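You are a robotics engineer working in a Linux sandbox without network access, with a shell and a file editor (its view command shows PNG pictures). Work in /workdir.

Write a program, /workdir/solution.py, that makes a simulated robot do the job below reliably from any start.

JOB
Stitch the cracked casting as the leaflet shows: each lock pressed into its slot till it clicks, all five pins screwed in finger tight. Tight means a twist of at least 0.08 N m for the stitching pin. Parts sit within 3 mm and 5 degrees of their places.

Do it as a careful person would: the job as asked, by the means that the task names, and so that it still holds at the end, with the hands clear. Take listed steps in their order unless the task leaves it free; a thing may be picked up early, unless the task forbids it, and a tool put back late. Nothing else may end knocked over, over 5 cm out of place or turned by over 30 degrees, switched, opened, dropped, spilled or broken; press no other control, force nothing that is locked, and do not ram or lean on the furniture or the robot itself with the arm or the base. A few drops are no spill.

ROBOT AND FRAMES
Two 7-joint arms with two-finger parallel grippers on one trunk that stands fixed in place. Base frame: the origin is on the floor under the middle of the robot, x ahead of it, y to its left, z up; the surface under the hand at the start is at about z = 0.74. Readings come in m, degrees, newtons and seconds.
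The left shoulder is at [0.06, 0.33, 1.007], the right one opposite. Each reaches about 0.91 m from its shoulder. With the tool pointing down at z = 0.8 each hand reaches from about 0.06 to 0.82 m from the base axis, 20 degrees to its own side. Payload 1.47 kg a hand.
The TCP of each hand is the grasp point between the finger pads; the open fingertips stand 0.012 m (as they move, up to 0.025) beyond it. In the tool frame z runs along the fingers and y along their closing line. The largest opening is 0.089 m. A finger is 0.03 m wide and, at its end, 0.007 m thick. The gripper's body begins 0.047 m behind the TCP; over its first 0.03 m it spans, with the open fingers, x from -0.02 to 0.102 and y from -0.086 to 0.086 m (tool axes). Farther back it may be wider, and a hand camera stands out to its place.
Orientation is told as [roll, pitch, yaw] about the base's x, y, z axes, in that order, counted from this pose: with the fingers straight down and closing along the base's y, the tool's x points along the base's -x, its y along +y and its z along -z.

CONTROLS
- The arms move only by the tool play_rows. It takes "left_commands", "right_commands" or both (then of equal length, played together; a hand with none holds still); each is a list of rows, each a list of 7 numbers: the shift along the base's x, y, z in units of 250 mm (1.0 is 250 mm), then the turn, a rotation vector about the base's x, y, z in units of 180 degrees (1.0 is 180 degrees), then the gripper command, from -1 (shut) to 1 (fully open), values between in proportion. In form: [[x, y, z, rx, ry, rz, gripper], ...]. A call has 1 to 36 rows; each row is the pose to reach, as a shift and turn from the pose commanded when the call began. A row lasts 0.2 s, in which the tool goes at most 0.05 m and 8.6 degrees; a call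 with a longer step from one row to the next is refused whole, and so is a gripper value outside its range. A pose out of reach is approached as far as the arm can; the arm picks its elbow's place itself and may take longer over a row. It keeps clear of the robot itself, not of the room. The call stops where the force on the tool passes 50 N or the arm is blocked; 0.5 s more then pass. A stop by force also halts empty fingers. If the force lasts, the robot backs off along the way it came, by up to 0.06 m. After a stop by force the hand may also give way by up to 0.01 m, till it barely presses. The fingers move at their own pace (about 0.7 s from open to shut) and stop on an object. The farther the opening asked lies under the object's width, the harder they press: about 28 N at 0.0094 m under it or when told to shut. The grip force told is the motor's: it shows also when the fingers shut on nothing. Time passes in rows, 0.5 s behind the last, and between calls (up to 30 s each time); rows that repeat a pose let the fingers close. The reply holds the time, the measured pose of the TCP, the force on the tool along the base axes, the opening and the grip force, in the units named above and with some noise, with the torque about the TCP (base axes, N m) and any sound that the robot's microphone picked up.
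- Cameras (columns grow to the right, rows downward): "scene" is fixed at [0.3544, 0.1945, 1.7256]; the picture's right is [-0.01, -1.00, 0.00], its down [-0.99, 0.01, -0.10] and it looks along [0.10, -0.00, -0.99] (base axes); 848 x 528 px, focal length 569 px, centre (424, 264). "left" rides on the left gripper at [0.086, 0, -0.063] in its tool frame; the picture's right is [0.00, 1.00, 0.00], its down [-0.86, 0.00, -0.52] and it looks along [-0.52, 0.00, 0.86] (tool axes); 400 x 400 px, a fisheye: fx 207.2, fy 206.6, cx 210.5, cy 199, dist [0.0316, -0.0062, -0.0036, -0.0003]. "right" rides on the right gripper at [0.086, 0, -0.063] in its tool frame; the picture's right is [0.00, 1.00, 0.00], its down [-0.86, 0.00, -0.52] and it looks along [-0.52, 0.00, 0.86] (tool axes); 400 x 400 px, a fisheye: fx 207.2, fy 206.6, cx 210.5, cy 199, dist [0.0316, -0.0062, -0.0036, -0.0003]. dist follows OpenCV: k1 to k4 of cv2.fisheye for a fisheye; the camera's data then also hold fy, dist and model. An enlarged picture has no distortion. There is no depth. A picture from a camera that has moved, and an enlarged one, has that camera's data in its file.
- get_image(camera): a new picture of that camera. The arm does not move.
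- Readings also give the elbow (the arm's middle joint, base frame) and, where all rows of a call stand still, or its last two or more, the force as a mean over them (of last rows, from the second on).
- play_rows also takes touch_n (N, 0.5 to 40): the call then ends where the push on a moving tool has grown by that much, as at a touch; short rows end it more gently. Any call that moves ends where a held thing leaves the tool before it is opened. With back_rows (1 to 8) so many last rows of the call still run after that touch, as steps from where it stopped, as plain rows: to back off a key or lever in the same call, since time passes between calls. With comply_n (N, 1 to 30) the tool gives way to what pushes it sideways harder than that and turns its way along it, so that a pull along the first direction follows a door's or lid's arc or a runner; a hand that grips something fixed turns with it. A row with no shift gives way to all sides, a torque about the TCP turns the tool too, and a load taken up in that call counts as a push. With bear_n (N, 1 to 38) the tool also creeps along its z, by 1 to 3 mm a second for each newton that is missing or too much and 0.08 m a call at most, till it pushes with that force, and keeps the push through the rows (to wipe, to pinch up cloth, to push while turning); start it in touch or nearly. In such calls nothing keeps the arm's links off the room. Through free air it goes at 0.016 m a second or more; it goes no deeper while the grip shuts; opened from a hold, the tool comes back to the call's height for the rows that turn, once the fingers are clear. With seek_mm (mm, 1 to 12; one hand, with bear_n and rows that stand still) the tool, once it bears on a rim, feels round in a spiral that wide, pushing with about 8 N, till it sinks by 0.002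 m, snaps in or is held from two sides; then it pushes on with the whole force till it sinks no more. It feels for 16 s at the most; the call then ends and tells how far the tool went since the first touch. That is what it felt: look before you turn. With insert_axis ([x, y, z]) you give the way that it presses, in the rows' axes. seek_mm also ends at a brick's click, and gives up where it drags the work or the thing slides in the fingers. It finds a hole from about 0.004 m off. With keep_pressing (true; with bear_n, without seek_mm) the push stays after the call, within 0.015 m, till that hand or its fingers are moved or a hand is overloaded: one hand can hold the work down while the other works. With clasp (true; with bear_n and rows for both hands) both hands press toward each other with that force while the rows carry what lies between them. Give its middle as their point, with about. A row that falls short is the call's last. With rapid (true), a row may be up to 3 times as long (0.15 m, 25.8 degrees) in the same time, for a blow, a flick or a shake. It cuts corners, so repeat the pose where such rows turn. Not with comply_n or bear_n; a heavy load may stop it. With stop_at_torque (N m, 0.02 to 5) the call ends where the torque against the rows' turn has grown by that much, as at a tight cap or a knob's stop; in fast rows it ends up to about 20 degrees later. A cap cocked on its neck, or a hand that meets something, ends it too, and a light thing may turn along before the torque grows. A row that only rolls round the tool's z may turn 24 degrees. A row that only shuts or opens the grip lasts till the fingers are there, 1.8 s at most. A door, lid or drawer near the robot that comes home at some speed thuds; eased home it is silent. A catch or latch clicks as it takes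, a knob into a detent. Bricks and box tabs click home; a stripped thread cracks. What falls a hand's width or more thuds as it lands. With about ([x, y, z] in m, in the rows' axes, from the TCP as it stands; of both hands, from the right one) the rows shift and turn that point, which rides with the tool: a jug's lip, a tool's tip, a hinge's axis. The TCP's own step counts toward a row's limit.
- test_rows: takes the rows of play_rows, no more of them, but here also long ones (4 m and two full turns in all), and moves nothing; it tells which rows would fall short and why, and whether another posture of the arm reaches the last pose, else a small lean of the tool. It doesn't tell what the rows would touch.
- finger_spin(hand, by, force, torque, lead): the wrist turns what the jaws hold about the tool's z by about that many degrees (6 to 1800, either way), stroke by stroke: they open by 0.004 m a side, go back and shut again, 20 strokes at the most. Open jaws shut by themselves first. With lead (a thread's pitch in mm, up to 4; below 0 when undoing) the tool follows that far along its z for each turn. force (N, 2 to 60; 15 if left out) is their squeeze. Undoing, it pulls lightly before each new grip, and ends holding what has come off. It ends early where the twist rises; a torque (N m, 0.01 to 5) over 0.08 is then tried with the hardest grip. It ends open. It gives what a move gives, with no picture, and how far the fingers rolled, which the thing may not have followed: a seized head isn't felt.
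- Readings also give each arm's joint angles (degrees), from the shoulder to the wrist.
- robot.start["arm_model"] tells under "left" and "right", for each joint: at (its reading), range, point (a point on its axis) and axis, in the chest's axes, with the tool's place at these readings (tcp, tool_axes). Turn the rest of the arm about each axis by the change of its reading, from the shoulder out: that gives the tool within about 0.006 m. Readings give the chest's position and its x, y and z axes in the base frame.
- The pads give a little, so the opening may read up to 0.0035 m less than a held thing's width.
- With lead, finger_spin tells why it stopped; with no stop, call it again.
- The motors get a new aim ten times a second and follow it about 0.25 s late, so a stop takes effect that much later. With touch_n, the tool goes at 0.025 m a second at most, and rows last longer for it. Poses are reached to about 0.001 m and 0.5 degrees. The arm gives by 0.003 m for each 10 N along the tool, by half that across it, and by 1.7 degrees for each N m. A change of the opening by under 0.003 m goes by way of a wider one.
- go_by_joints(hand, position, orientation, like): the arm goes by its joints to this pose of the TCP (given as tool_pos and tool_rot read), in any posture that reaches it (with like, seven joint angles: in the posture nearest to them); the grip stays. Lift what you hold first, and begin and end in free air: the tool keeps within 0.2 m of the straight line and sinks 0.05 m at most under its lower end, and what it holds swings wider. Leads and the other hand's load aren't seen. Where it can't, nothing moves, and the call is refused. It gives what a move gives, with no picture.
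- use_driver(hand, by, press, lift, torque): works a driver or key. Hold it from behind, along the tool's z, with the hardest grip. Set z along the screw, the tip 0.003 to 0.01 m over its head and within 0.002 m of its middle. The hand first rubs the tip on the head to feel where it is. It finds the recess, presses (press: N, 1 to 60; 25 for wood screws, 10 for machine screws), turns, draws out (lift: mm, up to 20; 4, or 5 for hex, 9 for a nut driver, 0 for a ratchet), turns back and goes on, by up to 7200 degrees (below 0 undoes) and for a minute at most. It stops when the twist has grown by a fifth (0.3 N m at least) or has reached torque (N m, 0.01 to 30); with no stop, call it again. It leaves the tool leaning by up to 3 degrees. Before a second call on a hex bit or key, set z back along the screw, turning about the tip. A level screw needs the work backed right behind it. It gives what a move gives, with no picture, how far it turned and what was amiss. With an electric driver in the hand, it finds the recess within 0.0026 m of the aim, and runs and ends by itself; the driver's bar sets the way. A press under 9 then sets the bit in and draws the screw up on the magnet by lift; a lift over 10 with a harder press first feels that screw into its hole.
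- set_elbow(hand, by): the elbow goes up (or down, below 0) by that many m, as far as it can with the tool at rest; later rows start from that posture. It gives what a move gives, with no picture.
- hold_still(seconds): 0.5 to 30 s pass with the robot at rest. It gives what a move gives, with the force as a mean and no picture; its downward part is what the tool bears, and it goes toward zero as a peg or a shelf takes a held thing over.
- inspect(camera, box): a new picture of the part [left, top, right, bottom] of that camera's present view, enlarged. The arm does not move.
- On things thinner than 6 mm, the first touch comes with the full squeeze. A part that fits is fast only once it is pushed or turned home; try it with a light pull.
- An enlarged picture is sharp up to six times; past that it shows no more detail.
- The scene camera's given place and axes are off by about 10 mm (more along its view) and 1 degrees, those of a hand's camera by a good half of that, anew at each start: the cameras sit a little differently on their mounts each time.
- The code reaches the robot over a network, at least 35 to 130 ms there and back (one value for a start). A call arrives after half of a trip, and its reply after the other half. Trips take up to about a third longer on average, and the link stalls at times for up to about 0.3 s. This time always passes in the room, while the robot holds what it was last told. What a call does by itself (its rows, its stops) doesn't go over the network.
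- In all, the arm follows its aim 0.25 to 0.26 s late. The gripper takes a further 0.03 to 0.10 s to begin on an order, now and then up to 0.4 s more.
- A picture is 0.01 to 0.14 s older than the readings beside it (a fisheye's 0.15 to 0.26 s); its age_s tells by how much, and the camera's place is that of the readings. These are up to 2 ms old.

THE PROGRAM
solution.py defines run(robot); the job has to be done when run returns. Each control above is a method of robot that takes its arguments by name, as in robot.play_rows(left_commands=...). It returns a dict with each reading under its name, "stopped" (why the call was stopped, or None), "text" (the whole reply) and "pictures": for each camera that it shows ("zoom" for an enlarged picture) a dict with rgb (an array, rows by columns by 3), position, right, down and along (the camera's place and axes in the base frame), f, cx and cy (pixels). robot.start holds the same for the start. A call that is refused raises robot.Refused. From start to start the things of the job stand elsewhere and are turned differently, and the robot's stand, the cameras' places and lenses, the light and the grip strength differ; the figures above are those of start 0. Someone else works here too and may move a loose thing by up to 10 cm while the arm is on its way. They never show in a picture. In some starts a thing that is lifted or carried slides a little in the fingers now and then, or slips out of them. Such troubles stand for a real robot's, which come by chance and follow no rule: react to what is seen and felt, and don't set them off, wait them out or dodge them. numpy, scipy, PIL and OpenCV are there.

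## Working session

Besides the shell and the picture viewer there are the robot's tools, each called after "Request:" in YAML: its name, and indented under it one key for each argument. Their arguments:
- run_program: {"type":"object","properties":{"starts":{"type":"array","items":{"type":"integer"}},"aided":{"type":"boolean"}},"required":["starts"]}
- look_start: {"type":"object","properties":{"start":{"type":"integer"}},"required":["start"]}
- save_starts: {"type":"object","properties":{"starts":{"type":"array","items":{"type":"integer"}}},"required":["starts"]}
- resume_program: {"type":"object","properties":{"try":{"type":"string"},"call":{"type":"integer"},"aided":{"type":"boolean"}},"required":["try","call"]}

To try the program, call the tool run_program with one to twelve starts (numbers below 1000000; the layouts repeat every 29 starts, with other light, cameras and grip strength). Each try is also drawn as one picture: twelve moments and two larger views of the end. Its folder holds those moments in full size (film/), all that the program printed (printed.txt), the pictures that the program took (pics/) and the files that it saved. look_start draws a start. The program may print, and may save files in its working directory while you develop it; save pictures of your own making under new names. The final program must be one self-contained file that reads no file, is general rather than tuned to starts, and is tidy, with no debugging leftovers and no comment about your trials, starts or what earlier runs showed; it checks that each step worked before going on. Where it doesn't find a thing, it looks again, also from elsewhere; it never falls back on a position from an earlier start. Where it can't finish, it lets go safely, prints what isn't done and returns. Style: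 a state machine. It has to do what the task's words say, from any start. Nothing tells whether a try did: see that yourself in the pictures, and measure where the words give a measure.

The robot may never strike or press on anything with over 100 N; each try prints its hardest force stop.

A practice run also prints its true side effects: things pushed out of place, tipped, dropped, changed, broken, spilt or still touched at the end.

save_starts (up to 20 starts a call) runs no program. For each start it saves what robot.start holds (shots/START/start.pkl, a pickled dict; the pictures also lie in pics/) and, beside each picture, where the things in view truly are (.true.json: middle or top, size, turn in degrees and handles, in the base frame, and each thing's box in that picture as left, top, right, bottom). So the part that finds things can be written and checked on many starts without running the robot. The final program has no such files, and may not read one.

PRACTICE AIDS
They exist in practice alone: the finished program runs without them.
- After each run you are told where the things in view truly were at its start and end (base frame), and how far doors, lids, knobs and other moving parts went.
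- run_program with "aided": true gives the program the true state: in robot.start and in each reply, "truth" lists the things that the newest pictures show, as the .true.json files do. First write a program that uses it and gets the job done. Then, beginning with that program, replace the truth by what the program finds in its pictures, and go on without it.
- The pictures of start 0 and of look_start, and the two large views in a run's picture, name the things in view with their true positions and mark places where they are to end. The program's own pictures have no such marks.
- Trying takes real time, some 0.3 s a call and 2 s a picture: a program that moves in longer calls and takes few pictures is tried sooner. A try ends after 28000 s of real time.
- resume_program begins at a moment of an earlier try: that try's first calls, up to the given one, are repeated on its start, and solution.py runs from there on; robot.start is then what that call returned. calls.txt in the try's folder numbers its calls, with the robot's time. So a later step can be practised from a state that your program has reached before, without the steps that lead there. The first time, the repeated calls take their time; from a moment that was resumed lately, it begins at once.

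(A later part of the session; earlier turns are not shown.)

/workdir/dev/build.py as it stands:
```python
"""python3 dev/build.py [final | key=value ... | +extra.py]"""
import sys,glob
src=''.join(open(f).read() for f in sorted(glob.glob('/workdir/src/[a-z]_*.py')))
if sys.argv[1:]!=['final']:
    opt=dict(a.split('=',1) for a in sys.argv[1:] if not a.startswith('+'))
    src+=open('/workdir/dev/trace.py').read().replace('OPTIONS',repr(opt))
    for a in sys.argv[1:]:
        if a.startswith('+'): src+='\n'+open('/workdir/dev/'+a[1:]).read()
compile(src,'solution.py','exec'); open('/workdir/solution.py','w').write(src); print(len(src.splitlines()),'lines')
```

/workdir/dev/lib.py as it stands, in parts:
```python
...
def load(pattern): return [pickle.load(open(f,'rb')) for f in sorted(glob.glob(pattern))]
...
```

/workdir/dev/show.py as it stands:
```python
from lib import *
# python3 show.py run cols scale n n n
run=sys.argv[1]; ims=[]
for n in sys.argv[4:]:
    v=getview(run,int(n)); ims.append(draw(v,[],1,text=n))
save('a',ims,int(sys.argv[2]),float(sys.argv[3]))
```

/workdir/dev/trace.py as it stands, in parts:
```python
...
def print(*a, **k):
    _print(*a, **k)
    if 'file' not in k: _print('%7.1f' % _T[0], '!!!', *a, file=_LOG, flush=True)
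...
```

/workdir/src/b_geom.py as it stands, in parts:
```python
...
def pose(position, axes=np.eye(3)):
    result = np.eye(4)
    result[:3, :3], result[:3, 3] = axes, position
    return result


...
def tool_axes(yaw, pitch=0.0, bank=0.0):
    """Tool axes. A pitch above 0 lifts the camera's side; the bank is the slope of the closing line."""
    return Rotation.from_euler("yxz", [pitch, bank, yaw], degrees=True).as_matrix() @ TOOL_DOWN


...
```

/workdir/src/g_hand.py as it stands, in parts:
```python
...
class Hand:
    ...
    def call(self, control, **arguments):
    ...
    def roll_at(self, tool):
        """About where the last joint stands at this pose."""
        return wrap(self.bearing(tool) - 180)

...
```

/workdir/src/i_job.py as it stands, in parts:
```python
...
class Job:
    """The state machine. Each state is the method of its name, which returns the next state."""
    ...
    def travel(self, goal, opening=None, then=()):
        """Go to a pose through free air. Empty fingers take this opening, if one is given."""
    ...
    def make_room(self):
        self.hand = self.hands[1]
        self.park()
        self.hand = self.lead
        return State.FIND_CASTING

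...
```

```bash
cd /workdir; f=runs/013_start0/log.txt; n=$(grep -n "== PICK" $f | sed -n 3p | cut -d: -f1); sed -n "$((n-8)),$((n+32))p" $f | cut -c1-210; echo ...; n=$(grep -n "== CHOOSE left call 162" $f | cut -d: -f1);  sed -n "$n,$((n+400))p" $f | grep -E "locate \(|==|look|map" | cut -c1-190 | head -70
```

```text
  156.9    grip left medium lock (0.4421 0.3084 0.7481|0.0 0.0 84.0) like 0.86 sup 0.68 cost 2.5 width 0.0100 open 0.026 pitch 0 bank 0 held [ 0.   0.  23.4] cpu 0.8
  156.9 == EXAMINE left call 115 done 2
  161.3    117 l play_ 12  [0.4429, 0.3091, 0.8371] [0.1, 0.1, -95.8] w 0.0259 F [0.6, 0.6, -0.3] Mz -0.01 j7 75/87 
  162.4    118 l hold_   [0.4424, 0.3086, 0.8368] [0.0, 0.0, -96.0] w 0.0259 F [-0.3, -0.2, -0.1] Mz 0.0 j7 75/87 
  163.5    119 l hold_   [0.4424, 0.3087, 0.8368] [0.0, 0.1, -96.0] w 0.0259 F [-0.9, -0.3, 0.4] Mz 0.0 j7 75/87 
  163.5    look 29 call 120 [0.442 0.308 0.748]
  163.5    locate ('medium lock (0.4423 0.3074 0.7481|0.0 0.0 83.6) like 0.82 sup 0.78', 'TRUE medium err [ 0.3 -0.6  0.1] yaw 174.0 tilt 0') 0.2s
  163.5    grip left medium lock (0.4423 0.3074 0.7481|0.0 0.0 83.6) like 0.82 sup 0.78 cost 2.0 width 0.0100 open 0.026 pitch 0 bank 0 held [ 0.   0.  23.4] cpu 0.9
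  163.5 == PICK left call 120 done 2
  167.9    121 l play_ 14 {'touch_n': 6} [0.4419, 0.308, 0.7714] [0.0, 0.0, -96.5] w 0.0259 F [0.0, -0.3, 0.3] Mz 0.01 j7 106/87 
  169.1    122 l play_ 1  [0.442, 0.3078, 0.7713] [0.1, 0.1, -96.5] w 0.0001 F [-0.1, 0.4, -0.2] Mz -0.01 j7 106/87 
  169.1 !!! PICK: the fingers shut to 0 mm, not on the medium lock
  169.1 == RECOVER left call 122 done 2
  170.9    123 l play_ 5  [0.4412, 0.3079, 0.8585] [0.2, 0.1, -96.5] w 0.0001 F [0.7, 0.7, -0.3] Mz 0.01 j7 70/87 
  170.9 == SEARCH left call 123 done 2
  172.3    125 l play_ 3  [0.4426, 0.2323, 0.9322] [-0.2, 9.8, -90.0] w 0.0888 F [-0.6, 0.4, -0.5] Mz 0.0 j7 88/110 
  173.4    126 l hold_   [0.4426, 0.2313, 0.9322] [-0.2, 9.8, -90.0] w 0.0888 F [0.3, 0.6, -0.3] Mz 0.0 j7 88/110 
  174.6    127 l hold_   [0.4427, 0.2313, 0.9322] [-0.2, 9.8, -90.0] w 0.0888 F [-0.1, 0.7, -0.4] Mz 0.04 j7 88/110 
  174.6    look 30 call 128 None
  174.6    look 31 call 129 [0.453 0.371 0.755]
  174.6    locate ('short lock (0.4526 0.3736 0.7480|0.0 0.0 84.4) like 0.61 sup 0.42', 'TRUE medium err [ 0.6 11.6  0. ] yaw 175.0 tilt 0') 0.1s
  181.8    131 l play_ 25  [0.4435, 0.3838, 0.9296] [0.0, 10.1, 90.1] w 0.0888 F [-0.1, -0.8, 0.1] Mz -0.03 j7 -110/-104 
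  182.9    132 l hold_   [0.4434, 0.3834, 0.9295] [0.0, 10.1, 90.1] w 0.0888 F [-0.3, 0.0, -0.7] Mz 0.0 j7 -110/-104 
  184.0    133 l hold_   [0.4434, 0.3834, 0.9295] [0.0, 10.1, 90.1] w 0.0888 F [-0.8, -0.2, 0.4] Mz 0.03 j7 -110/-104 
  184.0    look 32 call 134 None
  184.0    look 33 call 135 [0.45  0.343 0.755]
  184.0    locate ('medium lock (0.4515 0.3625 0.7480|0.0 0.0 85.3) like 0.31 sup 0.71', 'TRUE medium err [-0.5  0.5  0. ] yaw 175.0 tilt 0') 0.1s
  184.0    map casting (0.5819 0.1699 0.7660|0.0 0.0 -0.1) leaflet (0.7420 0.1696 0.7400|0.0 0.0 -0.0) rack (0.5936 -0.0662 0.7490|0.0 0.0 2.9) mat ('(0.6480 0.1917 0.7400|0.0 0.0 -0.1)', array([0.298, 0.374, 0
  184.0 == CHOOSE left call 135 done 2
  184.0    grip left medium lock (0.5142 0.3208 0.7478|0.0 0.0 -178.6) like 0.73 sup 0.60 cost 3.9 width 0.0100 open 0.026 pitch 0 bank 0 held [11.   0.  23.4] cpu 1.3
  184.0 == EXAMINE left call 135 done 2
  189.8    137 l play_ 13  [0.5014, 0.3197, 0.8357] [0.1, -0.1, -178.5] w 0.0255 F [-0.1, 0.0, 0.4] Mz -0.04 j7 5/3 
  190.9    138 l hold_   [0.5016, 0.3198, 0.8361] [0.1, -0.1, -178.6] w 0.0255 F [-0.7, 0.5, 0.5] Mz 0.02 j7 5/3 
  192.0    139 l hold_   [0.5016, 0.3198, 0.836] [0.1, -0.1, -178.6] w 0.0255 F [-0.1, -0.1, -0.5] Mz 0.01 j7 5/3 
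  192.0    look 34 call 140 [0.514 0.321 0.748]
  192.0    locate ('medium lock (0.5138 0.3216 0.7478|0.0 0.0 -178.0) like 0.80 sup 0.80', 'TRUE medium err [-0.2 -0.4 -0.2] yaw -88.0 tilt 0') 0.2s
  192.0    grip left medium lock (0.5138 0.3216 0.7478|0.0 0.0 -178.0) like 0.80 sup 0.80 cost 3.0 width 0.0100 open 0.026 pitch 0 bank 0 held [11.   0.  23.4] cpu 1.1
  192.0 == PICK left call 140 done 2
  196.6    141 l play_ 14 {'touch_n': 6} [0.5034, 0.3226, 0.7722] [0.1, -0.1, -178.1] w 0.0255 F [-0.4, 0.0, 0.3] Mz -0.02 j7 10/3 
  197.4    142 l play_ 1  [0.5038, 0.3204, 0.7702] [0.1, -0.1, -178.1] w 0.0255 F [-0.2, -0.4, 1.0] Mz -0.01 j7 11/3 
  198.2    143 l play_ 1  [0.5027, 0.3202, 0.7703] [-0.4, -0.1, -178.1] w 0.0255 F [-0.1, -1.1, 0.1] Mz 0.0 j7 12/3 
...
  237.2 == CHOOSE left call 162 done 3
  237.2 == SEARCH left call 162 done 3
  259.2    look 37 call 167 None
  266.2    look 38 call 171 None
  266.2    look 39 call 172 [0.452 0.34  0.755]
  266.2    locate ('short lock (0.4499 0.3520 0.7481|0.0 0.0 85.2) like 0.37 sup 0.63', 'TRUE medium err [ -2.1 -10.    0.1] yaw 175.0 tilt 0') 0.1s
  271.6    look 40 call 177 None
  275.3    look 41 call 181 None
  279.9    look 42 call 186 None
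  287.6    look 43 call 190 None
  294.7    look 44 call 194 None
  301.6    look 45 call 198 None
  301.6    look 46 call 199 [ 0.5   -0.186  0.755]
  301.6    locate ('long lock (0.4821 -0.1972 0.7450|90.0 0.0 -0.4) like 1.00 sup 0.08', 'TRUE stitch err [ 42.1 -93.2 -14. ] yaw 104.0 tilt 0') 0.6s
  309.4    map casting (0.5815 0.1699 0.7660|0.0 0.0 -0.5) leaflet (0.7420 0.1696 0.7400|0.0 0.0 -0.0) rack (0.5936 -0.0662 0.7490|0.0 0.0 2.9) mat ('(0.6480 0.1917 0.7400|0.0 0.0 -0.1)', ar
  309.4 == CALIBRATE right call 201 done 3
  315.9    look 47 call 206 [0.581 0.12  0.766]
  320.4    look 48 call 210 [0.581 0.11  0.766]
  324.2    look 49 call 215 [0.581 0.17  0.766]
  327.3    look 50 call 219 [0.581 0.17  0.766]
  330.1    look 51 call 223 [0.581 0.23  0.766]
  334.8    look 52 call 227 [0.581 0.22  0.766]
  334.8 == SEARCH right call 227 done 3
  354.0    look 53 call 234 None
  361.3    look 54 call 238 None
  364.7    look 55 call 242 None
  368.7    look 56 call 247 None
  373.3    look 57 call 252 None
  381.6    look 58 call 257 None
  389.9    look 59 call 262 None
  396.9    look 60 call 266 None
  396.9    look 61 call 267 [ 0.504 -0.186  0.755]
  396.9    locate ('long lock (0.4863 -0.1969 0.7450|90.0 0.0 -0.5) like 1.00 sup 0.11', 'TRUE stitch err [ 46.3 -92.9 -14. ] yaw 104.0 tilt 0') 0.6s
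  410.4    look 62 call 273 None
  410.4    look 63 call 274 [ 0.633 -0.188  0.755]
  410.4    locate ('long lock (0.6147 -0.1968 0.7450|90.0 0.0 -0.5) like 1.00 sup 0.17', 'TRUE stitch err [ -11.3 -189.8  -14. ] yaw -161.0 tilt 0') 0.5s
  416.9    look 64 call 279 None
  416.9    look 65 call 280 [ 0.523 -0.187  0.755]
  416.9    locate ('long lock (0.5094 -0.1973 0.7450|90.0 0.0 -0.4) like 1.00 sup 0.08', 'TRUE stitch err [ 69.4 -93.3 -14. ] yaw 104.0 tilt 0') 0.5s
  422.9    look 66 call 285 None
  422.9    map casting (0.5815 0.1699 0.7660|0.0 0.0 -0.5) leaflet (0.7420 0.1696 0.7400|0.0 0.0 -0.0) rack (0.5936 -0.0662 0.7490|0.0 0.0 2.9) mat ('(0.6480 0.1917 0.7400|0.0 0.0 -0.1)', ar
  422.9 == CHOOSE right call 285 done 3
  422.9 == SEARCH right call 285 done 3
  435.3    look 67 call 292 None
  443.6    look 68 call 297 None
  448.1    look 69 call 302 None
  452.2    look 70 call 307 None
  456.9    look 71 call 312 None
  464.1    look 72 call 316 None
  472.2    look 73 call 321 None
  472.2    look 74 call 322 [0.588 0.148 0.755]
  472.2    locate (None, '') 0.0s
  481.1    look 75 call 327 None
  481.1    look 76 call 328 [ 0.5   -0.186  0.755]
  481.1    locate ('long lock (0.4860 -0.1971 0.7450|90.0 0.0 -0.0) like 1.00 sup 0.09', 'TRUE stitch err [ 46.  -93.1 -14. ] yaw 104.0 tilt 0') 0.6s
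  495.2    look 77 call 335 None
  495.2    look 78 call 336 [ 0.64  -0.188  0.755]
  495.2    locate ('long lock (0.6337 -0.2085 0.7450|-90.0 0.0 160.3) like 1.00 sup 0.02', 'TRUE stitch err [   7.7 -201.5  -14. ] yaw -161.0 tilt 0') 0.5s
  501.1    look 79 call 341 None
  501.1    look 80 call 342 [ 0.523 -0.187  0.755]
  501.1    locate ('long lock (0.5103 -0.1973 0.7450|-90.0 0.0 179.6) like 1.00 sup 0.10', 'TRUE stitch err [ 70.3 -93.3 -14. ] yaw 104.0 tilt 0') 0.6s
  506.0    look 81 call 346 None
  506.0    map casting (0.5815 0.1699 0.7660|0.0 0.0 -0.5) leaflet (0.7420 0.1696 0.7400|0.0 0.0 -0.0) rack (0.5936 -0.0662 0.7490|0.0 0.0 2.9) mat ('(0.6480 0.1917 0.7400|0.0 0.0 -0.1)', ar
  506.0 == CHOOSE right call 346 done 3
  506.0 == LEAVE right call 346 done 3
```

```bash
cd /workdir; f=runs/013_start14/log.txt; n=$(grep -n "== CARRY" $f | sed -n 5p | cut -d: -f1); sed -n "$((n-22)),$((n+28))p" $f | cut -c1-330
```

```text
  524.1 == RECOVER left call 250 done 1
  525.0    251 l play_ 2  [0.5126, 0.3276, 0.86] [0.5, 54.8, -135.6] w 0.0001 F [0.4, -0.8, 0.6] Mz 0.0 j7 -129/69 
  525.0 == SEARCH left call 251 done 1
  527.7    253 l play_ 9  [0.5158, 0.2525, 0.9296] [0.1, 10.3, -89.9] w 0.0888 F [0.0, -1.0, 0.3] Mz 0.0 j7 -110/105 
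  528.7    254 l hold_   [0.5157, 0.2527, 0.9295] [0.1, 10.3, -89.9] w 0.0888 F [0.4, 0.0, 0.9] Mz -0.03 j7 -110/105 
  528.7    look 47 call 255 None
  528.7    look 48 call 256 [0.526 0.348 0.755]
  528.7    locate ('long lock (0.5254 0.3493 0.7481|0.0 0.0 131.6) like 0.92 sup 0.58', 'TRUE long s err [0.4 0.3 0.1] yaw 42.0 tilt 0') 0.1s
  528.7    map casting (0.6320 0.0700 0.7660|0.0 0.0 -0.1) leaflet (0.7681 0.0761 0.7400|0.0 0.0 6.0) rack (0.6437 -0.1661 0.7490|0.0 0.0 176.9) mat ('(0.6980 0.0918 0.7400|0.0 0.0 -0.1)', array([0.298, 0.374, 0.   ])) missing []
  528.7 == CHOOSE left call 256 done 1
  528.7    grip left long lock (0.5254 0.3493 0.7481|0.0 0.0 131.6) like 0.92 sup 0.58 cost 3.3 width 0.0100 open 0.026 pitch 0 bank 0 held [ 6.   0.  23.4] cpu 0.7
  528.7 == EXAMINE left call 256 done 1
  537.1    258 l play_ 30  [0.5198, 0.3545, 0.8364] [0.2, -0.2, 131.5] w 0.0258 F [0.6, 1.0, 0.2] Mz 0.02 j7 80/-52 
  538.2    259 l hold_   [0.5198, 0.3543, 0.8366] [0.1, -0.2, 131.4] w 0.0258 F [-0.4, 0.2, 0.3] Mz -0.02 j7 80/-52 
  538.2    look 49 call 260 [0.525 0.349 0.748]
  538.2    locate ('long lock (0.5248 0.3492 0.7481|0.0 0.0 131.9) like 0.83 sup 0.68', 'TRUE long s err [-0.2  0.2  0.1] yaw 42.0 tilt 0') 0.2s
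  538.2    grip left long lock (0.5248 0.3492 0.7481|0.0 0.0 131.9) like 0.83 sup 0.68 cost 2.1 width 0.0100 open 0.026 pitch 0 bank 0 held [ 0.   0.  23.4] cpu 1.1
  538.2 == PICK left call 260 done 1
  544.8    262 l play_ 24  [0.5249, 0.3498, 0.8367] [-0.1, 0.0, -48.1] w 0.0258 F [0.2, -0.3, 0.4] Mz -0.01 j7 -79/129 
  548.2    263 l play_ 14 {'touch_n': 6} [0.5248, 0.3498, 0.7705] [-0.1, 0.0, -47.9] w 0.0258 F [0.0, 0.1, -0.1] Mz 0.01 j7 -82/130 
  549.3    264 l play_ 1  [0.5242, 0.3489, 0.7704] [-0.1, 0.0, -47.9] w 0.0103 F [-0.7, -0.1, -0.4] Mz 0.02 j7 -82/130 
  550.7    265 l play_ 4  [0.5229, 0.3489, 0.8381] [-0.1, 0.1, -47.9] w 0.0103 F [-0.1, 1.1, 0.4] Mz 0.0 j7 -79/130 
  550.7 == CARRY left call 265 done 1
  550.7    test ['left hand would fall short: row 12, 13, 14, 15, 16 (row 12: joint 6 at its end (1 is at the shoulder); short by 0.005 m and 3.0 degrees; another posture of the ']
  550.7    test ['left hand would fall short: row 8, 9, 10 (row 8: the arm is stretched; short by 0.024 m and 11.0 degrees; another posture of the arm reaches the last pose)']
  550.7    test ['left hand would fall short: row 13, 14, 15, 16, 17, 18 (row 13: joint 6 at its end (1 is at the shoulder); short by 0.009 m and 7.0 degrees; another posture of ']
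  550.7    test ['left hand would fall short: row 9, 10, 11, 12 (row 9: the arm is stretched; short by 0.029 m and 13.0 degrees; another posture of the arm reaches the last pose)']
  550.7    test ['left hand would fall short: row 9, 10, 11, 12, 13 (row 9: joint 6 at its end (1 is at the shoulder); short by 0.006 m and 4.0 degrees; another posture of the ar']
  550.7    test ['left hand would fall short: row 8, 9, 10, 11, 12 (row 8: the arm is stretched; short by 0.021 m and 9.0 degrees; another posture of the arm reaches the last pos']
  550.7 !!! CARRY: the left hand has no clear way to [0.63  0.091 0.819]
  550.7 == RECOVER left call 271 done 1
  553.0    272 l play_ 2  [0.5234, 0.3493, 0.8592] [-0.1, 0.0, -47.9] w 0.0103 F [-0.5, 0.9, -0.7] Mz 0.04 j7 -78/130 
  553.0 == CARRY left call 272 done 1
  553.0    test ['left hand would fall short: row 12, 13, 14, 15, 16 (row 12: joint 6 at its end (1 is at the shoulder); short by 0.006 m and 4.0 degrees; another posture of the ']
  553.0    test ['left hand would fall short: row 8, 9, 10 (row 8: the arm is stretched; short by 0.024 m and 11.0 degrees; another posture of the arm reaches the last pose)']
  553.0    test ['left hand would fall short: row 12, 13, 14, 15, 16, 17 (row 12: joint 6 at its end (1 is at the shoulder); short by 0.01 m and 7.0 degrees; another posture of t']
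  553.0    test ['left hand would fall short: row 8, 9, 10, 11 (row 8: the arm is stretched; short by 0.03 m and 14.0 degrees; another posture of the arm reaches the last pose)']
  553.0    test ['left hand would fall short: row 9, 10, 11, 12, 13 (row 9: joint 6 at its end (1 is at the shoulder); short by 0.005 m and 4.0 degrees; another posture of the ar']
  553.0    test ['left hand would fall short: row 8, 9, 10, 11, 12 (row 8: the arm is stretched; short by 0.02 m and 9.0 degrees; another posture of the arm reaches the last pose']
  553.0 !!! CARRY: the left hand has no clear way to [0.63  0.091 0.819]
  553.0 == RECOVER left call 278 done 1
  553.0 == CARRY left call 278 done 1
  556.8    280 l play_ 9  [0.4892, -0.0267, 0.7873] [0.2, -0.2, -90.0] w 0.0103 F [0.7, 0.0, -0.4] Mz -0.01 j7 -67/130 
  556.8    place None cost 10.0 (0.4879 -0.0278 0.7703|180.0 0.0 90.0)
  556.8 == ALIGN left call 280 done 1
  557.9    281 l hold_   [0.489, -0.0265, 0.7871] [0.1, -0.3, -90.0] w 0.0103 F [0.4, -0.4, -0.5] Mz 0.02 j7 -67/130 
  557.9    look 50 call 282 [ 0.489 -0.027  0.755]
  557.9    locate_held ('long lock (0.4889 -0.0253 0.7648|-0.1 -0.4 89.9) like 0.85 sup 0.64', 'moved', [1.5, -0.1, -0.0], [0.0, 0.7, 0.2], 'TRUE long s err [-0.1  1.7  1.8] yaw 0.0 tilt 0') 0.1s
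  557.9    place None cost 10.0 (0.4880 -0.0294 0.7703|-180.0 0.0 90.2)
  557.9 == SET_DOWN left call 282 done 1
  559.3    283 l play_ 3 {'touch_n': 4} [0.4877, -0.0294, 0.777] [0.0, 0.5, -89.9] w 0.0103 F [-0.7, -0.2, -1.0] Mz 0.03 j7 -66/130 
```

```bash
cd /workdir/dev; python3 show.py 013_start0 3 1 29 30 31 32 33 39; grep -E "map" ../runs/013_start0/log.txt | sed 's/.*missing/missing/'; grep -E "^ +[0-9.]+ +calibrate" ../runs/013_start*/log.txt | cut -c1-220
```

```text
missing [('long lock', 2), ('medium lock', 2), ('short lock', 2), ('pin', 5)]
missing []
missing []
missing [('medium lock', 1)]
missing [('medium lock', 1)]
missing [('medium lock', 1)]
../runs/013_start0/log.txt:   47.9    calibrate ('(0.5820 0.1698 0.7660|0.0 0.0 -0.1)', '(0.0055 0.0017 -0.0082|-0.7 -0.5 0.1)', array([0.97584736, 0.9980289 , 1.0261236 ], dtype=float32)) 3.6s
../runs/013_start0/log.txt:  334.8    calibrate ('(0.5821 0.1699 0.7660|0.0 0.0 -0.3)', '(0.0041 0.0049 -0.0003|-0.3 -0.8 -0.1)', array([0.97991097, 0.9996056 , 1.0204836 ], dtype=float32)) 5.4s
../runs/013_start1/log.txt:   45.9    calibrate ('(0.6319 0.2201 0.7660|0.0 0.0 0.1)', '(-0.0013 -0.0033 -0.0105|-0.5 -0.1 0.3)', array([1.0418181 , 0.98774266, 0.97043926], dtype=float32)) 3.3s
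../runs/013_start14/log.txt:   47.6    calibrate ('(0.6320 0.0699 0.7660|0.0 0.0 -0.1)', '(-0.0038 -0.0002 -0.0104|-0.2 0.2 -0.1)', array([1.0266402, 1.014372 , 0.9589877], dtype=float32)) 3.5s
../runs/013_start2/log.txt:   46.5    calibrate ('(0.5819 0.2202 0.7660|0.0 0.0 -0.1)', '(0.0070 -0.0010 0.0058|-0.3 0.0 -0.7)', array([1.0623802 , 0.97742134, 0.96019846], dtype=float32)) 3.5s
../runs/013_start26/log.txt:   47.9    calibrate ('(0.6319 0.0703 0.7660|0.0 0.0 0.0)', '(0.0045 -0.0023 -0.0031|-0.4 -0.0 0.4)', array([0.9781337 , 0.99031174, 1.0315548 ], dtype=float32)) 3.5s
../runs/013_start27/log.txt:   50.0    calibrate ('(0.5319 0.1202 0.7660|0.0 0.0 0.1)', '(0.0014 0.0045 -0.0042|-0.1 -0.0 -0.0)', array([0.99688965, 0.9832669 , 1.0198436 ], dtype=float32)) 3.4s
../runs/013_start3/log.txt:   51.8    calibrate ('(0.6319 0.0701 0.7660|0.0 0.0 -0.1)', '(-0.0027 -0.0038 -0.0088|0.0 0.1 0.2)', array([1.0253015 , 0.9964867 , 0.97821194], dtype=float32)) 3.5s
../runs/013_start3/log.txt:  797.0    calibrate ('(0.6318 0.0701 0.7660|0.0 0.0 0.1)', '(0.0022 0.0028 -0.0027|-1.0 -1.3 0.4)', array([0.9963476, 1.0007551, 1.0028975], dtype=float32)) 5.0s
../runs/013_start5/log.txt:   48.3    calibrate ('(0.6321 0.0701 0.7660|0.0 0.0 0.2)', '(0.0007 0.0069 0.0145|0.3 -0.2 -0.3)', array([1.0248044 , 0.992727  , 0.98246855], dtype=float32)) 3.6s
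../runs/013_start5/log.txt:  839.3    calibrate None 5.3s
../runs/013_start5/log.txt:  874.2    calibrate ('(0.6316 0.0700 0.7660|0.0 0.0 0.2)', '(-0.0028 -0.0045 0.0041|-0.4 -0.4 -0.2)', array([1.0079739 , 0.99197125, 1.0000546 ], dtype=float32)) 3.4s
```

View /workdir/v/a.png

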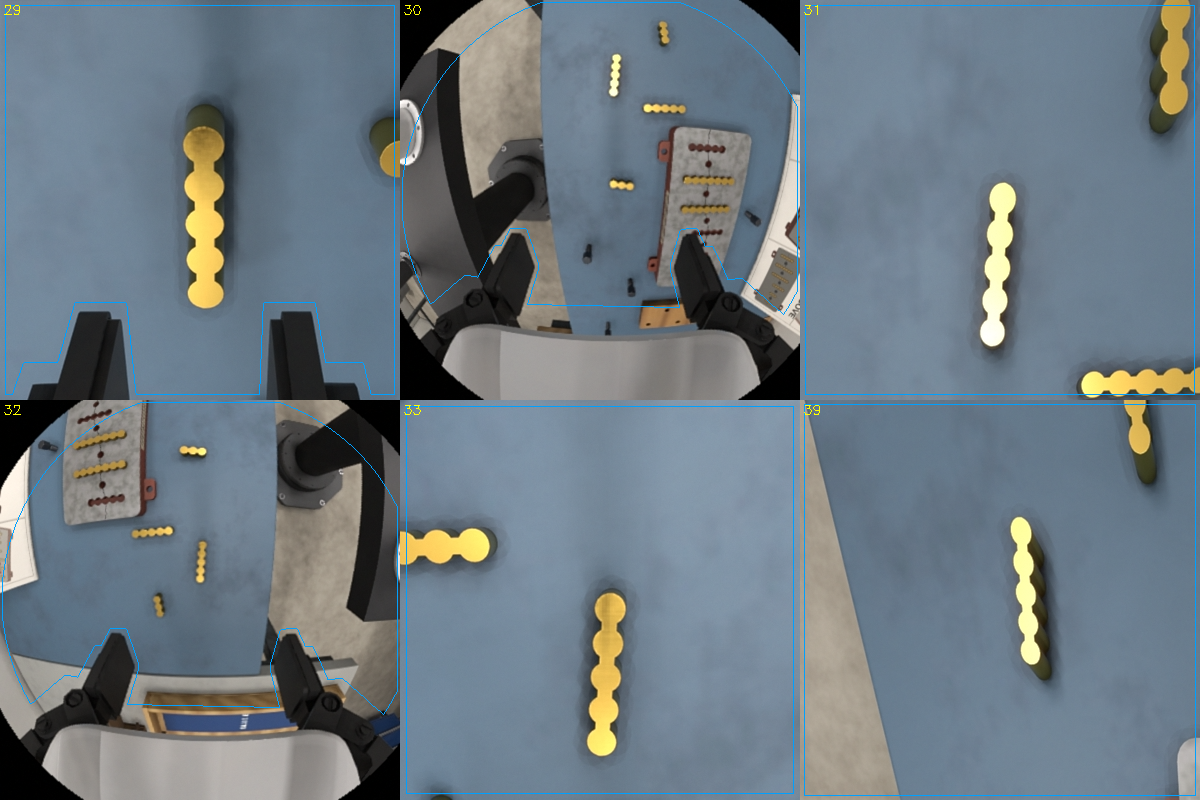

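```bash
cd /workdir; f=runs/013_start14/log.txt; n=$(grep -n "== CHOOSE left call 132" $f | cut -d: -f1); sed -n "$((n)),$((n+48))p" $f | grep -v hold_ | cut -c1-250; python3 - <<'EOF'
import pickle,numpy as np
s=pickle.load(open('/workdir/shots/0/start.pkl','rb'))
for k,v in s['arm_model']['left'].items(): print(k,v)
print(s['left_joint angles'],s['right_joint angles'])
EOF
```

```text
  197.4 == CHOOSE left call 132 done 1
  197.4    grip left long lock (0.4884 -0.0289 0.7450|-90.0 0.0 79.4) like 0.93 sup 0.77 cost 25.1 width 0.0760 open 0.089 pitch 55 bank 0 held [-10.4   0.   17.5] cpu 17.1
  197.4 == EXAMINE left call 132 done 1
  219.0    134 l play_ 15  [0.4803, -0.0267, 0.8281] [0.4, 55.2, 169.7] w 0.0882 F [-0.2, 0.5, 0.0] Mz -0.02 j7 151/45 
  221.1    look 34 call 137 [ 0.488 -0.029  0.745]
  221.1    locate ('long lock (0.4886 -0.0286 0.7446|-90.0 0.0 79.4) like 0.91 sup 0.96', 'TRUE long s err [ 0.6  0.4 -0.4] yaw -11.0 tilt 90') 0.2s
  222.8    139 l play_ 2  [0.4887, 0.0209, 0.8493] [0.3, 55.2, 169.7] w 0.0882 F [-0.1, 0.1, 0.3] Mz 0.01 j7 151/39 
  223.8    look 35 call 141 [ 0.488 -0.029  0.745]
  223.8    locate ('long lock (0.4885 -0.0288 0.7449|-90.0 0.0 79.5) like 0.91 sup 0.68', 'TRUE long s err [ 0.5  0.2 -0.1] yaw -11.0 tilt 90') 0.8s
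  223.8    grip left long lock (0.4885 -0.0288 0.7449|-90.0 0.0 79.5) like 0.91 sup 0.68 cost 25.0 width 0.0760 open 0.089 pitch 55 bank 0 held [-10.4   0.   17.5] cpu 10.6
  223.8 == PICK left call 141 done 1
  234.8    143 l play_ 2  [0.4815, -0.0264, 0.8272] [-0.2, 54.7, 169.5] w 0.0882 F [0.5, 0.6, -0.2] Mz -0.01 j7 149/45 
  238.0    144 l play_ 13 {'touch_n': 6} [0.4797, -0.0267, 0.7631] [0.4, 55.2, 169.3] w 0.0882 F [0.1, 0.2, 0.1] Mz 0.0 j7 164/44 
  238.7    145 l play_ 1  [0.4803, -0.0272, 0.7634] [-0.5, 55.0, 169.5] w 0.0882 F [-0.4, -0.8, 0.0] Mz -0.02 j7 162/45 
  240.2    146 l play_ 1  [0.48, -0.0274, 0.7633] [-0.6, 55.0, 169.4] w 0.0762 F [-0.3, -0.4, 0.0] Mz 0.02 j7 162/46 
  242.1    147 l play_ 4  [0.4802, -0.0274, 0.8283] [-0.5, 54.9, 169.5] w 0.0 F [-0.3, 0.1, -0.3] Mz 0.04 j7 149/45 
  242.1 !!! PICK: the long lock has slipped out
  242.1 == RECOVER left call 147 done 1
  242.8    148 l play_ 2  [0.4807, -0.0275, 0.8295] [-0.4, 55.0, 169.6] w 0.0 F [0.0, 0.0, 0.2] Mz 0.02 j7 149/45 ['stopped in row 1 (left hand): the held thing left the tool; the commanded pose is now the measured one']
  242.8 == SEARCH left call 148 done 1
  242.8    test ['left hand would fall short: row 17, 18 (row 17: joint 7 at its end (1 is at the shoulder); short by 0.003 m and 3.0 degrees; another posture of the arm reaches ']
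  242.8    test ['left hand would fall short: row 13 (row 13: joint 7 at its end (1 is at the shoulder); short by 0.009 m and 26.0 degrees; another posture of the arm reaches the']
  242.8    test ['left hand would fall short: row 13 (row 13: joint 7 at its end (1 is at the shoulder); short by 0.009 m and 26.0 degrees; another posture of the arm reaches the']
  242.8    test ['left hand would fall short: row 13 (row 13: joint 7 at its end (1 is at the shoulder); short by 0.007 m and 26.0 degrees; another posture of the arm reaches the']
  242.8    test ['left hand would fall short: row 14, 15 (row 14: joint 7 at its end (1 is at the shoulder); short by 0.002 m and 5.0 degrees; another posture of the arm reaches ']
  242.8    test ['left hand would fall short: row 17 (row 17: joint 6 at its end (1 is at the shoulder); short by 0.08 m and 0.0 degrees; another posture of the arm reaches the l']
  242.8 !!! SEARCH: the left hand has no clear way to [ 0.48  -0.102  0.93 ]
  247.7    156 l play_ 13  [0.4806, 0.0477, 0.9292] [0.1, 9.8, 90.0] w 0.0889 F [-1.0, 0.4, 0.4] Mz -0.01 j7 110/-60 
  248.7    look 36 call 158 None
  248.7    look 37 call 159 [ 0.464 -0.01   0.755]
  248.7    locate ('long lock (0.4627 -0.0088 0.7450|-90.0 0.0 163.9) like 0.95 sup 0.82', 'TRUE long s err [-0.3  0.2 -0. ] yaw 74.0 tilt 90') 0.3s
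  248.7    map casting (0.6320 0.0700 0.7660|0.0 0.0 -0.1) leaflet (0.7681 0.0761 0.7400|0.0 0.0 6.0) rack (0.6437 -0.1661 0.7490|0.0 0.0 176.9) mat ('(0.6980 0.0918 0.7400|0.0 0.0 -0.1)', array([0.298, 0.374, 0.   ])) missing []
  248.7 == CHOOSE left call 159 done 1
  248.7    grip left long lock (0.4627 -0.0088 0.7450|-90.0 0.0 163.9) like 0.95 sup 0.82 cost 24.6 width 0.0760 open 0.089 pitch 55 bank 0 held [-10.4   0.   17.5] cpu 17.1
  248.7 == EXAMINE left call 159 done 1
  248.7    test ['left hand would fall short: row 5, 6, 7, 8, 9, 10, 11, 12, 13, 14 (row 5: joint 5, 6 at its end (1 is at the shoulder); short by 0.006 m and 9.0 degrees; anothe']
  248.7    test ['left hand would fall short: row 5, 6, 7, 8, 9, 10, 11, 12, 13, 14, 15 (row 5: joint 6 at its end (1 is at the shoulder); short by 0.006 m and 10.0 degrees; anot']
  248.7    test ['left hand would fall short: row 5, 6, 7, 8, 9, 10, 11, 12, 13, 14, 15 (row 5: joint 5, 6 at its end (1 is at the shoulder); short by 0.005 m and 10.0 degrees; a']
  248.7    test ['left hand would fall short: row 5, 6, 7, 8, 9, 10, 11, 12, 13, 14, 15, 16 (row 5: joint 6 at its end (1 is at the shoulder); short by 0.002 m and 6.0 degrees; a']
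  248.7    test ['left hand would fall short: row 6, 7, 8, 9, 10, 11, 12, 13 (row 6: joint 5, 6 at its end (1 is at the shoulder); short by 0.002 m and 6.0 degrees; another postu']
  248.7    test ['left hand would fall short: row 8, 9, 10, 11, 12, 13, 14, 15 (row 8: joint 5, 6 at its end (1 is at the shoulder); short by 0.003 m and 8.0 degrees; another pos']
  248.7 !!! EXAMINE: the left hand has no clear way to [ 0.46  -0.017  0.829]
  248.7 == RECOVER left call 165 done 1
  248.7 == CHOOSE left call 165 done 1
  248.7    grip left long lock (0.4627 -0.0088 0.7450|-90.0 0.0 163.9) like 0.95 sup 0.82 cost 29.6 width 0.0760 open 0.089 pitch 55 bank 0 held [-10.4   0.   17.5] cpu 20.8
at [-54.66, -15.28, 31.45, 109.63, 7.95, 83.55, 154.99]
range [[-175.0, 175.0], [-116.0, 118.0], [-175.0, 175.0], [-3.0, 181.0], [-175.0, 175.0], [-95.0, 178.0], [-175.0, 175.0]]
point [[0.06, 0.33, 0.0], [0.06, 0.33, 0.0], [0.0153, 0.267, 0.2826], [0.0627, 0.2864, 0.2944], [0.3834, 0.4243, 0.3323], [0.3834, 0.4243, 0.3323], [0.4523, 0.4565, 0.2353]]
axis [[0.0, 0.0, -1.0], [-0.8158, 0.5784, 0.0], [0.1525, 0.215, -0.9646], [-0.4049, 0.904, 0.1375], [-0.9004, -0.4204, 0.1123], [-0.423, 0.9061, 0.0], [-0.0001, -0.0001, 1.0]]
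slides [False, False, False, False, False, False, False]
tcp [0.4523, 0.4565, 0.0855]
tool_axes [[-1.0, -0.0002, -0.0001], [-0.0002, 1.0, 0.0001], [0.0001, 0.0001, -1.0]]
[-54.7, -15.3, 31.4, 109.6, 8.0, 83.5, 155.0] [29.3, 8.6, 11.1, 96.5, -1.7, 75.1, -139.3]
```

```bash
cd /workdir; f=runs/013_start2/log.txt; n=$(grep -n "== CHOOSE left call 492" $f | cut -d: -f1); sed -n "$((n)),$((n+34))p" $f | grep -v hold_ | cut -c1-250;  f=runs/013_start26/log.txt; n=$(grep -n "== CHOOSE left call 137" $f | cut -d: -f1); sed -n "$((n)),$((n+70))p" $f | grep -v hold_ | cut -c1-220
```

```text
  839.0 == CHOOSE left call 492 done 10
  839.0    grip left pin (0.7836 -0.1061 0.7708|0.0 0.0 -15.4) like 0.87 sup 0.90 cost 9.9 width 0.0125 open 0.029 pitch 45 bank 0 held [ 0.   0.  20.9] cpu 0.8
  839.0 == EXAMINE left call 492 done 10
  844.4    494 l play_ 16  [0.7688, -0.1034, 0.8506] [0.0, 44.9, 164.5] w 0.0281 F [-0.5, 0.6, -1.7] Mz 0.02 j7 61/20 
  845.5    look 98 call 496 [ 0.784 -0.106  0.759]
  845.5    locate ('pin (0.7830 -0.1053 0.7710|0.0 0.0 -11.6) like 0.92 sup 0.98', 'TRUE stitch err [ 0.  -0.3  0.2] yaw 138.0 tilt 0') 0.1s
  845.5    grip left pin (0.7830 -0.1053 0.7710|0.0 0.0 -11.6) like 0.92 sup 0.98 cost 9.2 width 0.0125 open 0.029 pitch 45 bank 0 held [ 0.   0.  20.9] cpu 1.5
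  845.5 == PICK left call 496 done 10
  850.3    497 l play_ 14 {'touch_n': 6} [0.7691, -0.1013, 0.786] [-0.3, 45.2, 168.4] w 0.0281 F [0.2, -0.1, -0.1] Mz -0.01 j7 70/25 
  851.1    498 l play_ 1  [0.7687, -0.1027, 0.7863] [0.2, 44.8, 168.2] w 0.0281 F [0.6, 0.1, 1.1] Mz 0.0 j7 69/24 
  852.1    499 l play_ 1  [0.7687, -0.1027, 0.7862] [0.2, 44.8, 168.2] w 0.0134 F [0.3, 0.3, 0.0] Mz 0.0 j7 69/24 
  853.5    500 l play_ 4  [0.7689, -0.1019, 0.8499] [0.2, 44.7, 168.2] w 0.0134 F [-0.5, -0.2, -1.2] Mz -0.01 j7 65/24 
  853.5 == CARRY left call 500 done 10
  855.8    502 l play_ 8  [0.5714, 0.1359, 0.8311] [0.1, 45.3, 179.9] w 0.0134 F [-0.3, 0.0, -1.0] Mz 0.0 j7 127/30 
  855.8    place pin 5 cost 5.0 (0.5710 0.1362 0.8072|180.0 -45.0 -0.2)
  855.8 == ALIGN left call 502 done 10
  858.0    look 99 call 505 [0.587 0.136 0.794]
  858.0    locate_held ('pin (0.5868 0.1358 0.8160|-0.1 -0.4 -1.0) like -0.32 sup 0.98', 'moved', [-0.0, -0.0, -0.0], [-0.6, 0.1, 0.6], 'TRUE stitch err [-0.2 -0.3 -0.8] yaw 150.0 tilt 1') 0.1s
  858.0    refit_casting None 0.0s
  858.0 !!! ALIGN: the casting is not where it was
  858.0 == RECOVER left call 505 done 10
  859.2    506 l play_ 2  [0.5713, 0.1361, 0.8594] [0.1, 45.3, 179.9] w 0.0134 F [0.7, 0.0, -0.3] Mz 0.02 j7 120/30 
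  859.2 == FIND_CASTING left call 506 done 10
  859.2    test ['left hand would fall short: row 12, 13 (row 12: joint 7 at its end (1 is at the shoulder); short by 0.005 m and 10.0 degrees; another posture of the arm reaches']
  859.2    test ['left hand would fall short: row 12, 13 (row 12: joint 7 at its end (1 is at the shoulder); short by 0.005 m and 10.0 degrees; another posture of the arm reaches']
  859.2    test ['left hand would fall short: row 12, 13 (row 12: joint 7 at its end (1 is at the shoulder); short by 0.004 m and 10.0 degrees; another posture of the arm reaches']
  859.2    test ['left hand would fall short: row 13, 14 (row 13: joint 7 at its end (1 is at the shoulder); short by 0.003 m and 10.0 degrees; another posture of the arm reaches']
  859.2    test ['left hand would fall short: row 14, 15 (row 14: joint 7 at its end (1 is at the shoulder); short by 0.008 m and 24.0 degrees; another posture of the arm reaches']
  859.2    test ["left hand would fall short: row 16, 17 (row 16: the arm would meet the robot's body; short by 0.028 m and 8.0 degrees; another posture of the arm reaches the la"]
  859.2 !!! FIND_CASTING: the left hand has no clear way to [0.55  0.145 0.99 ]
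  859.2 == RECOVER left call 512 done 10
  859.2 == FIND_CASTING left call 512 done 10
  199.9 == CHOOSE left call 137 done 1
  199.9    grip left long lock (0.4858 0.1815 0.7449|-90.0 0.0 112.5) like 0.97 sup 0.61 cost 24.8 width 0.0760 open 0.089 pitch 55 bank 0 held [-10.4   0.   17.5] cpu 16.7
  199.9 == EXAMINE left call 137 done 1
  220.6    139 l play_ 11  [0.478, 0.1795, 0.8281] [0.5, 54.7, -156.9] w 0.0886 F [0.2, 0.8, -0.6] Mz 0.0 j7 148/67 
  222.8    look 34 call 142 [0.486 0.181 0.745]
  222.8    locate ('long lock (0.4859 0.1823 0.7446|-90.0 0.0 112.6) like 0.96 sup 0.88', 'TRUE long s err [-0.1  0.3 -0.4] yaw -158.0 tilt 90') 0.2s
  224.5    144 l play_ 2  [0.4592, 0.2232, 0.8491] [0.3, 55.1, -157.2] w 0.0886 F [0.3, -0.3, -0.2] Mz 0.0 j7 144/64 
  225.6    look 35 call 146 [0.486 0.181 0.745]
  225.6    locate ('long lock (0.4861 0.1819 0.7436|-87.3 -4.6 112.7) like 0.97 sup 0.93', 'TRUE long s err [ 0.1 -0.1 -1.4] yaw -158.0 tilt 90') 0.7s
  225.6 !!! EXAMINE: the long lock here is not to be taken now
  225.6 == RECOVER left call 146 done 1
  234.1    147 l play_ 1  [0.4589, 0.224, 0.8604] [0.2, 55.1, -157.2] w 0.0886 F [0.7, 0.6, -0.5] Mz 0.03 j7 140/64 
  234.1 == CHOOSE left call 147 done 1
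  234.1 == SEARCH left call 147 done 1
  251.4    149 l play_ 17  [0.6119, -0.0737, 0.99] [-0.2, 9.9, 90.3] w 0.0886 F [0.7, 1.1, -0.2] Mz -0.01 j7 -66/-56 
  253.7    look 36 call 152 None
  259.5    154 l play_ 24  [0.6116, 0.0159, 0.9882] [0.1, 10.3, -90.3] w 0.0886 F [0.1, -0.3, -0.2] Mz -0.04 j7 104/123 
  261.7    look 37 call 157 None
  261.7    look 38 call 158 [0.49  0.179 0.755]
  261.7    locate ('long lock (0.4854 0.1816 0.7449|90.0 0.0 112.5) like 0.93 sup 0.50', 'TRUE long s err [-0.6 -0.4 -0.1] yaw -158.0 tilt 90') 0.3s
  264.9    160 l play_ 6  [0.6106, 0.2621, 0.9889] [0.1, 9.5, -89.8] w 0.0886 F [-0.2, -0.9, -0.2] Mz -0.01 j7 78/101 
  266.1    look 39 call 162 None
  266.1    look 40 call 163 [0.488 0.187 0.755]
  266.1    locate ('long lock (0.4850 0.1816 0.7449|-90.0 0.0 112.6) like 0.95 sup 0.85', 'TRUE long s err [-1.  -0.4 -0.1] yaw -158.0 tilt 90') 0.3s
  266.1    map casting (0.6319 0.0703 0.7660|0.0 0.0 0.1) leaflet (0.7919 0.0707 0.7400|0.0 0.0 -1.0) rack (0.6441 -0.1657 0.7490|0.0 0.0 177.0) mat ('(0.6955 0.0923 0.7400|0.0 0.0 0.0)', array([0.29646434, 0.374     , 0
  266.1 == CHOOSE left call 163 done 1
  266.1    grip left long lock (0.4850 0.1816 0.7449|-90.0 0.0 112.6) like 0.95 sup 0.85 cost 24.7 width 0.0760 open 0.089 pitch 55 bank 0 held [-10.4   0.   17.5] cpu 19.0
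  266.1 == EXAMINE left call 163 done 1
  289.3    165 l play_ 11  [0.479, 0.1808, 0.8285] [-0.1, 55.2, -157.5] w 0.0886 F [0.6, -0.7, -0.4] Mz -0.02 j7 65/67 
  291.5    look 41 call 168 [0.485 0.182 0.745]
  291.5    locate ('long lock (0.4860 0.1822 0.7446|-90.0 0.0 112.5) like 0.97 sup 0.84', 'TRUE long s err [ 0.   0.2 -0.4] yaw -158.0 tilt 90') 0.3s
  293.5    170 l play_ 2  [0.4591, 0.2271, 0.8477] [-0.1, 55.0, -157.6] w 0.0886 F [0.4, 0.9, -0.2] Mz -0.01 j7 61/63 
  295.7    look 42 call 173 [0.485 0.182 0.745]
  295.7    locate ('long lock (0.4861 0.1819 0.7449|-90.0 -0.0 112.6) like 0.97 sup 0.73', 'TRUE long s err [ 0.1 -0.1 -0.1] yaw -158.0 tilt 90') 1.0s
  295.7    grip left long lock (0.4861 0.1819 0.7449|-90.0 -0.0 112.6) like 0.97 sup 0.73 cost 24.3 width 0.0760 open 0.089 pitch 55 bank 0 held [-10.4  -0.   17.5] cpu 14.7
  295.7 == PICK left call 173 done 1
  310.8    175 l play_ 2  [0.4786, 0.1796, 0.8292] [-0.2, 55.1, -157.5] w 0.0886 F [0.3, 0.9, 0.7] Mz 0.0 j7 64/67 
  314.3    176 l play_ 14 {'touch_n': 6} [0.4774, 0.1771, 0.7643] [-0.1, 55.0, -157.5] w 0.0886 F [0.7, 0.2, 0.0] Mz 0.02 j7 71/68 
  315.1    177 l play_ 1  [0.4781, 0.1792, 0.7632] [-0.1, 55.0, -157.5] w 0.0886 F [0.0, 1.6, -1.1] Mz -0.02 j7 71/67 
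  316.6    178 l play_ 1  [0.4782, 0.1792, 0.7634] [0.0, 55.0, -157.4] w 0.076 F [0.3, -0.3, -1.0] Mz 0.02 j7 71/67 
  318.0    179 l play_ 4  [0.4773, 0.1798, 0.8291] [0.0, 55.0, -157.4] w 0.076 F [0.1, -0.5, -1.0] Mz 0.03 j7 63/67 
  318.0 == CARRY left call 179 done 1
  322.9    181 l play_ 13  [0.4966, 0.1378, 0.7822] [0.6, -35.2, -120.3] w 0.076 F [0.2, 0.1, -1.2] Mz 0.0 j7 32/68 
  322.9    place None cost 12.3 (0.4947 0.1382 0.7639|-180.0 35.0 60.0)
  322.9 == ALIGN left call 181 done 1
  325.2    look 43 call 184 [0.487 0.122 0.763]
  325.2    locate_held ('long lock (0.4835 0.1182 0.7726|2.2 0.4 149.8) like 0.85 sup 0.71', 'moved', [-3.7, -1.4, 3.6], [0.2, -2.1, 0.2], 'TRUE long s err [-3.5 -3.8 -0.4] yaw -120.0 tilt 0') 2.1s
  325.2    place None cost 11.7 (0.4981 0.1417 0.7638|179.9 32.9 60.2)
  325.2 == SET_DOWN left call 184 done 1
  329.8    185 l play_ 3 {'touch_n': 4} [0.4983, 0.1413, 0.7697] [-0.4, -32.9, -119.4] w 0.076 F [-0.4, 0.0, -1.0] Mz 0.0 j7 32/69 
  332.5    186 l play_ 8 {'touch_n': 3} [0.4978, 0.1417, 0.7629] [0.1, -33.1, -119.7] w 0.076 F [-0.4, 0.2, 0.4] Mz 0.04 j7 31/68 ["stopped in row 8 (left hand): the force on the tool changed by as much as was asked; the
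  333.5    187 l play_ 1  [0.4978, 0.1417, 0.7629] [0.1, -33.1, -119.7] w 0.0861 F [-0.5, 0.0, -0.1] Mz 0.04 j7 31/68 
  335.1    188 l play_ 4  [0.4975, 0.1416, 0.829] [0.1, -33.0, -119.7] w 0.0861 F [-0.1, -0.1, 0.3] Mz -0.01 j7 38/68 
  335.1 == SEARCH left call 188 done 1
  337.4    190 l play_ 7  [0.4861, 0.0473, 0.929] [0.2, 10.1, -90.1] w 0.089 F [-0.1, -0.3, -0.2] Mz 0.01 j7 116/127 
  338.5    look 44 call 192 None
```

```bash
cd /workdir; cat > dev/x1.py <<'EOF'
def run(robot):
    job=Job(robot); job.make_room(); h=job.hand; home=list(robot.start['left_joint angles'])
    def J(tag):
        r=h.call('hold_still',seconds=0.5); print(tag,'t',r['t'],r['left_tool_pos'],r['left_tool_rot'],'J',r['left_joint angles'],'elbow',r['left_elbow'],'roll_at %.0f'%h.roll_at(h.tool))
    def go(p,yaw,pitch,tag):
        g=pose(p,tool_axes(yaw,pitch))
        try: job.travel(g)
        except Trouble as e: print(tag,e)
        J(tag)
    def gj(p,yaw,pitch,tag):
        g=pose(p,tool_axes(yaw,pitch)); like=[-10,0,0,100,0,80,h.roll_at(pose(p,tool_axes(yaw)))]
        try:
            r=h.call('go_by_joints',hand='left',position=list(p),orientation=[0,pitch,yaw],like=like); print(tag,[l for l in r['text'].split('\n') if not l.startswith(('left_','right_','chest'))])
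        except Trouble as e: print(tag,e)
        J(tag)
    for k in range(3):
        go([0.49,-0.1,0.93],-90,10,'over')
        go([0.48,-0.027,0.83],170,55,'pitched')
        go([0.48,0.048,0.93],90,10,'back')
        gj([[0.48,0.048,0.93],[0.42,0.2,1.0],[0.40,0.33,1.05]][k],[90,180,180][k],0,'joints')
    go([0.5,0.33,0.84],-135,55,'p2')
    go([0.515,0.25,0.93],-90,10,'back')
    gj([0.42,0.25,1.0],180,0,'joints')
    go([0.77,-0.1,0.85],168,45,'far')
    go([0.571,0.136,0.86],180,45,'seat')
    go([0.55,0.145,0.99],-90,10,'find')
    gj([0.42,0.25,1.0],180,0,'joints')
    gj([0.42,0.1,0.98],170,55,'joints pitched')
    go([0.48,-0.027,0.83],170,55,'pitched')
    gj([0.42,0.25,1.0],180,0,'joints')
EOF
python3 dev/build.py +x1.py
```

```text
2005 lines
```

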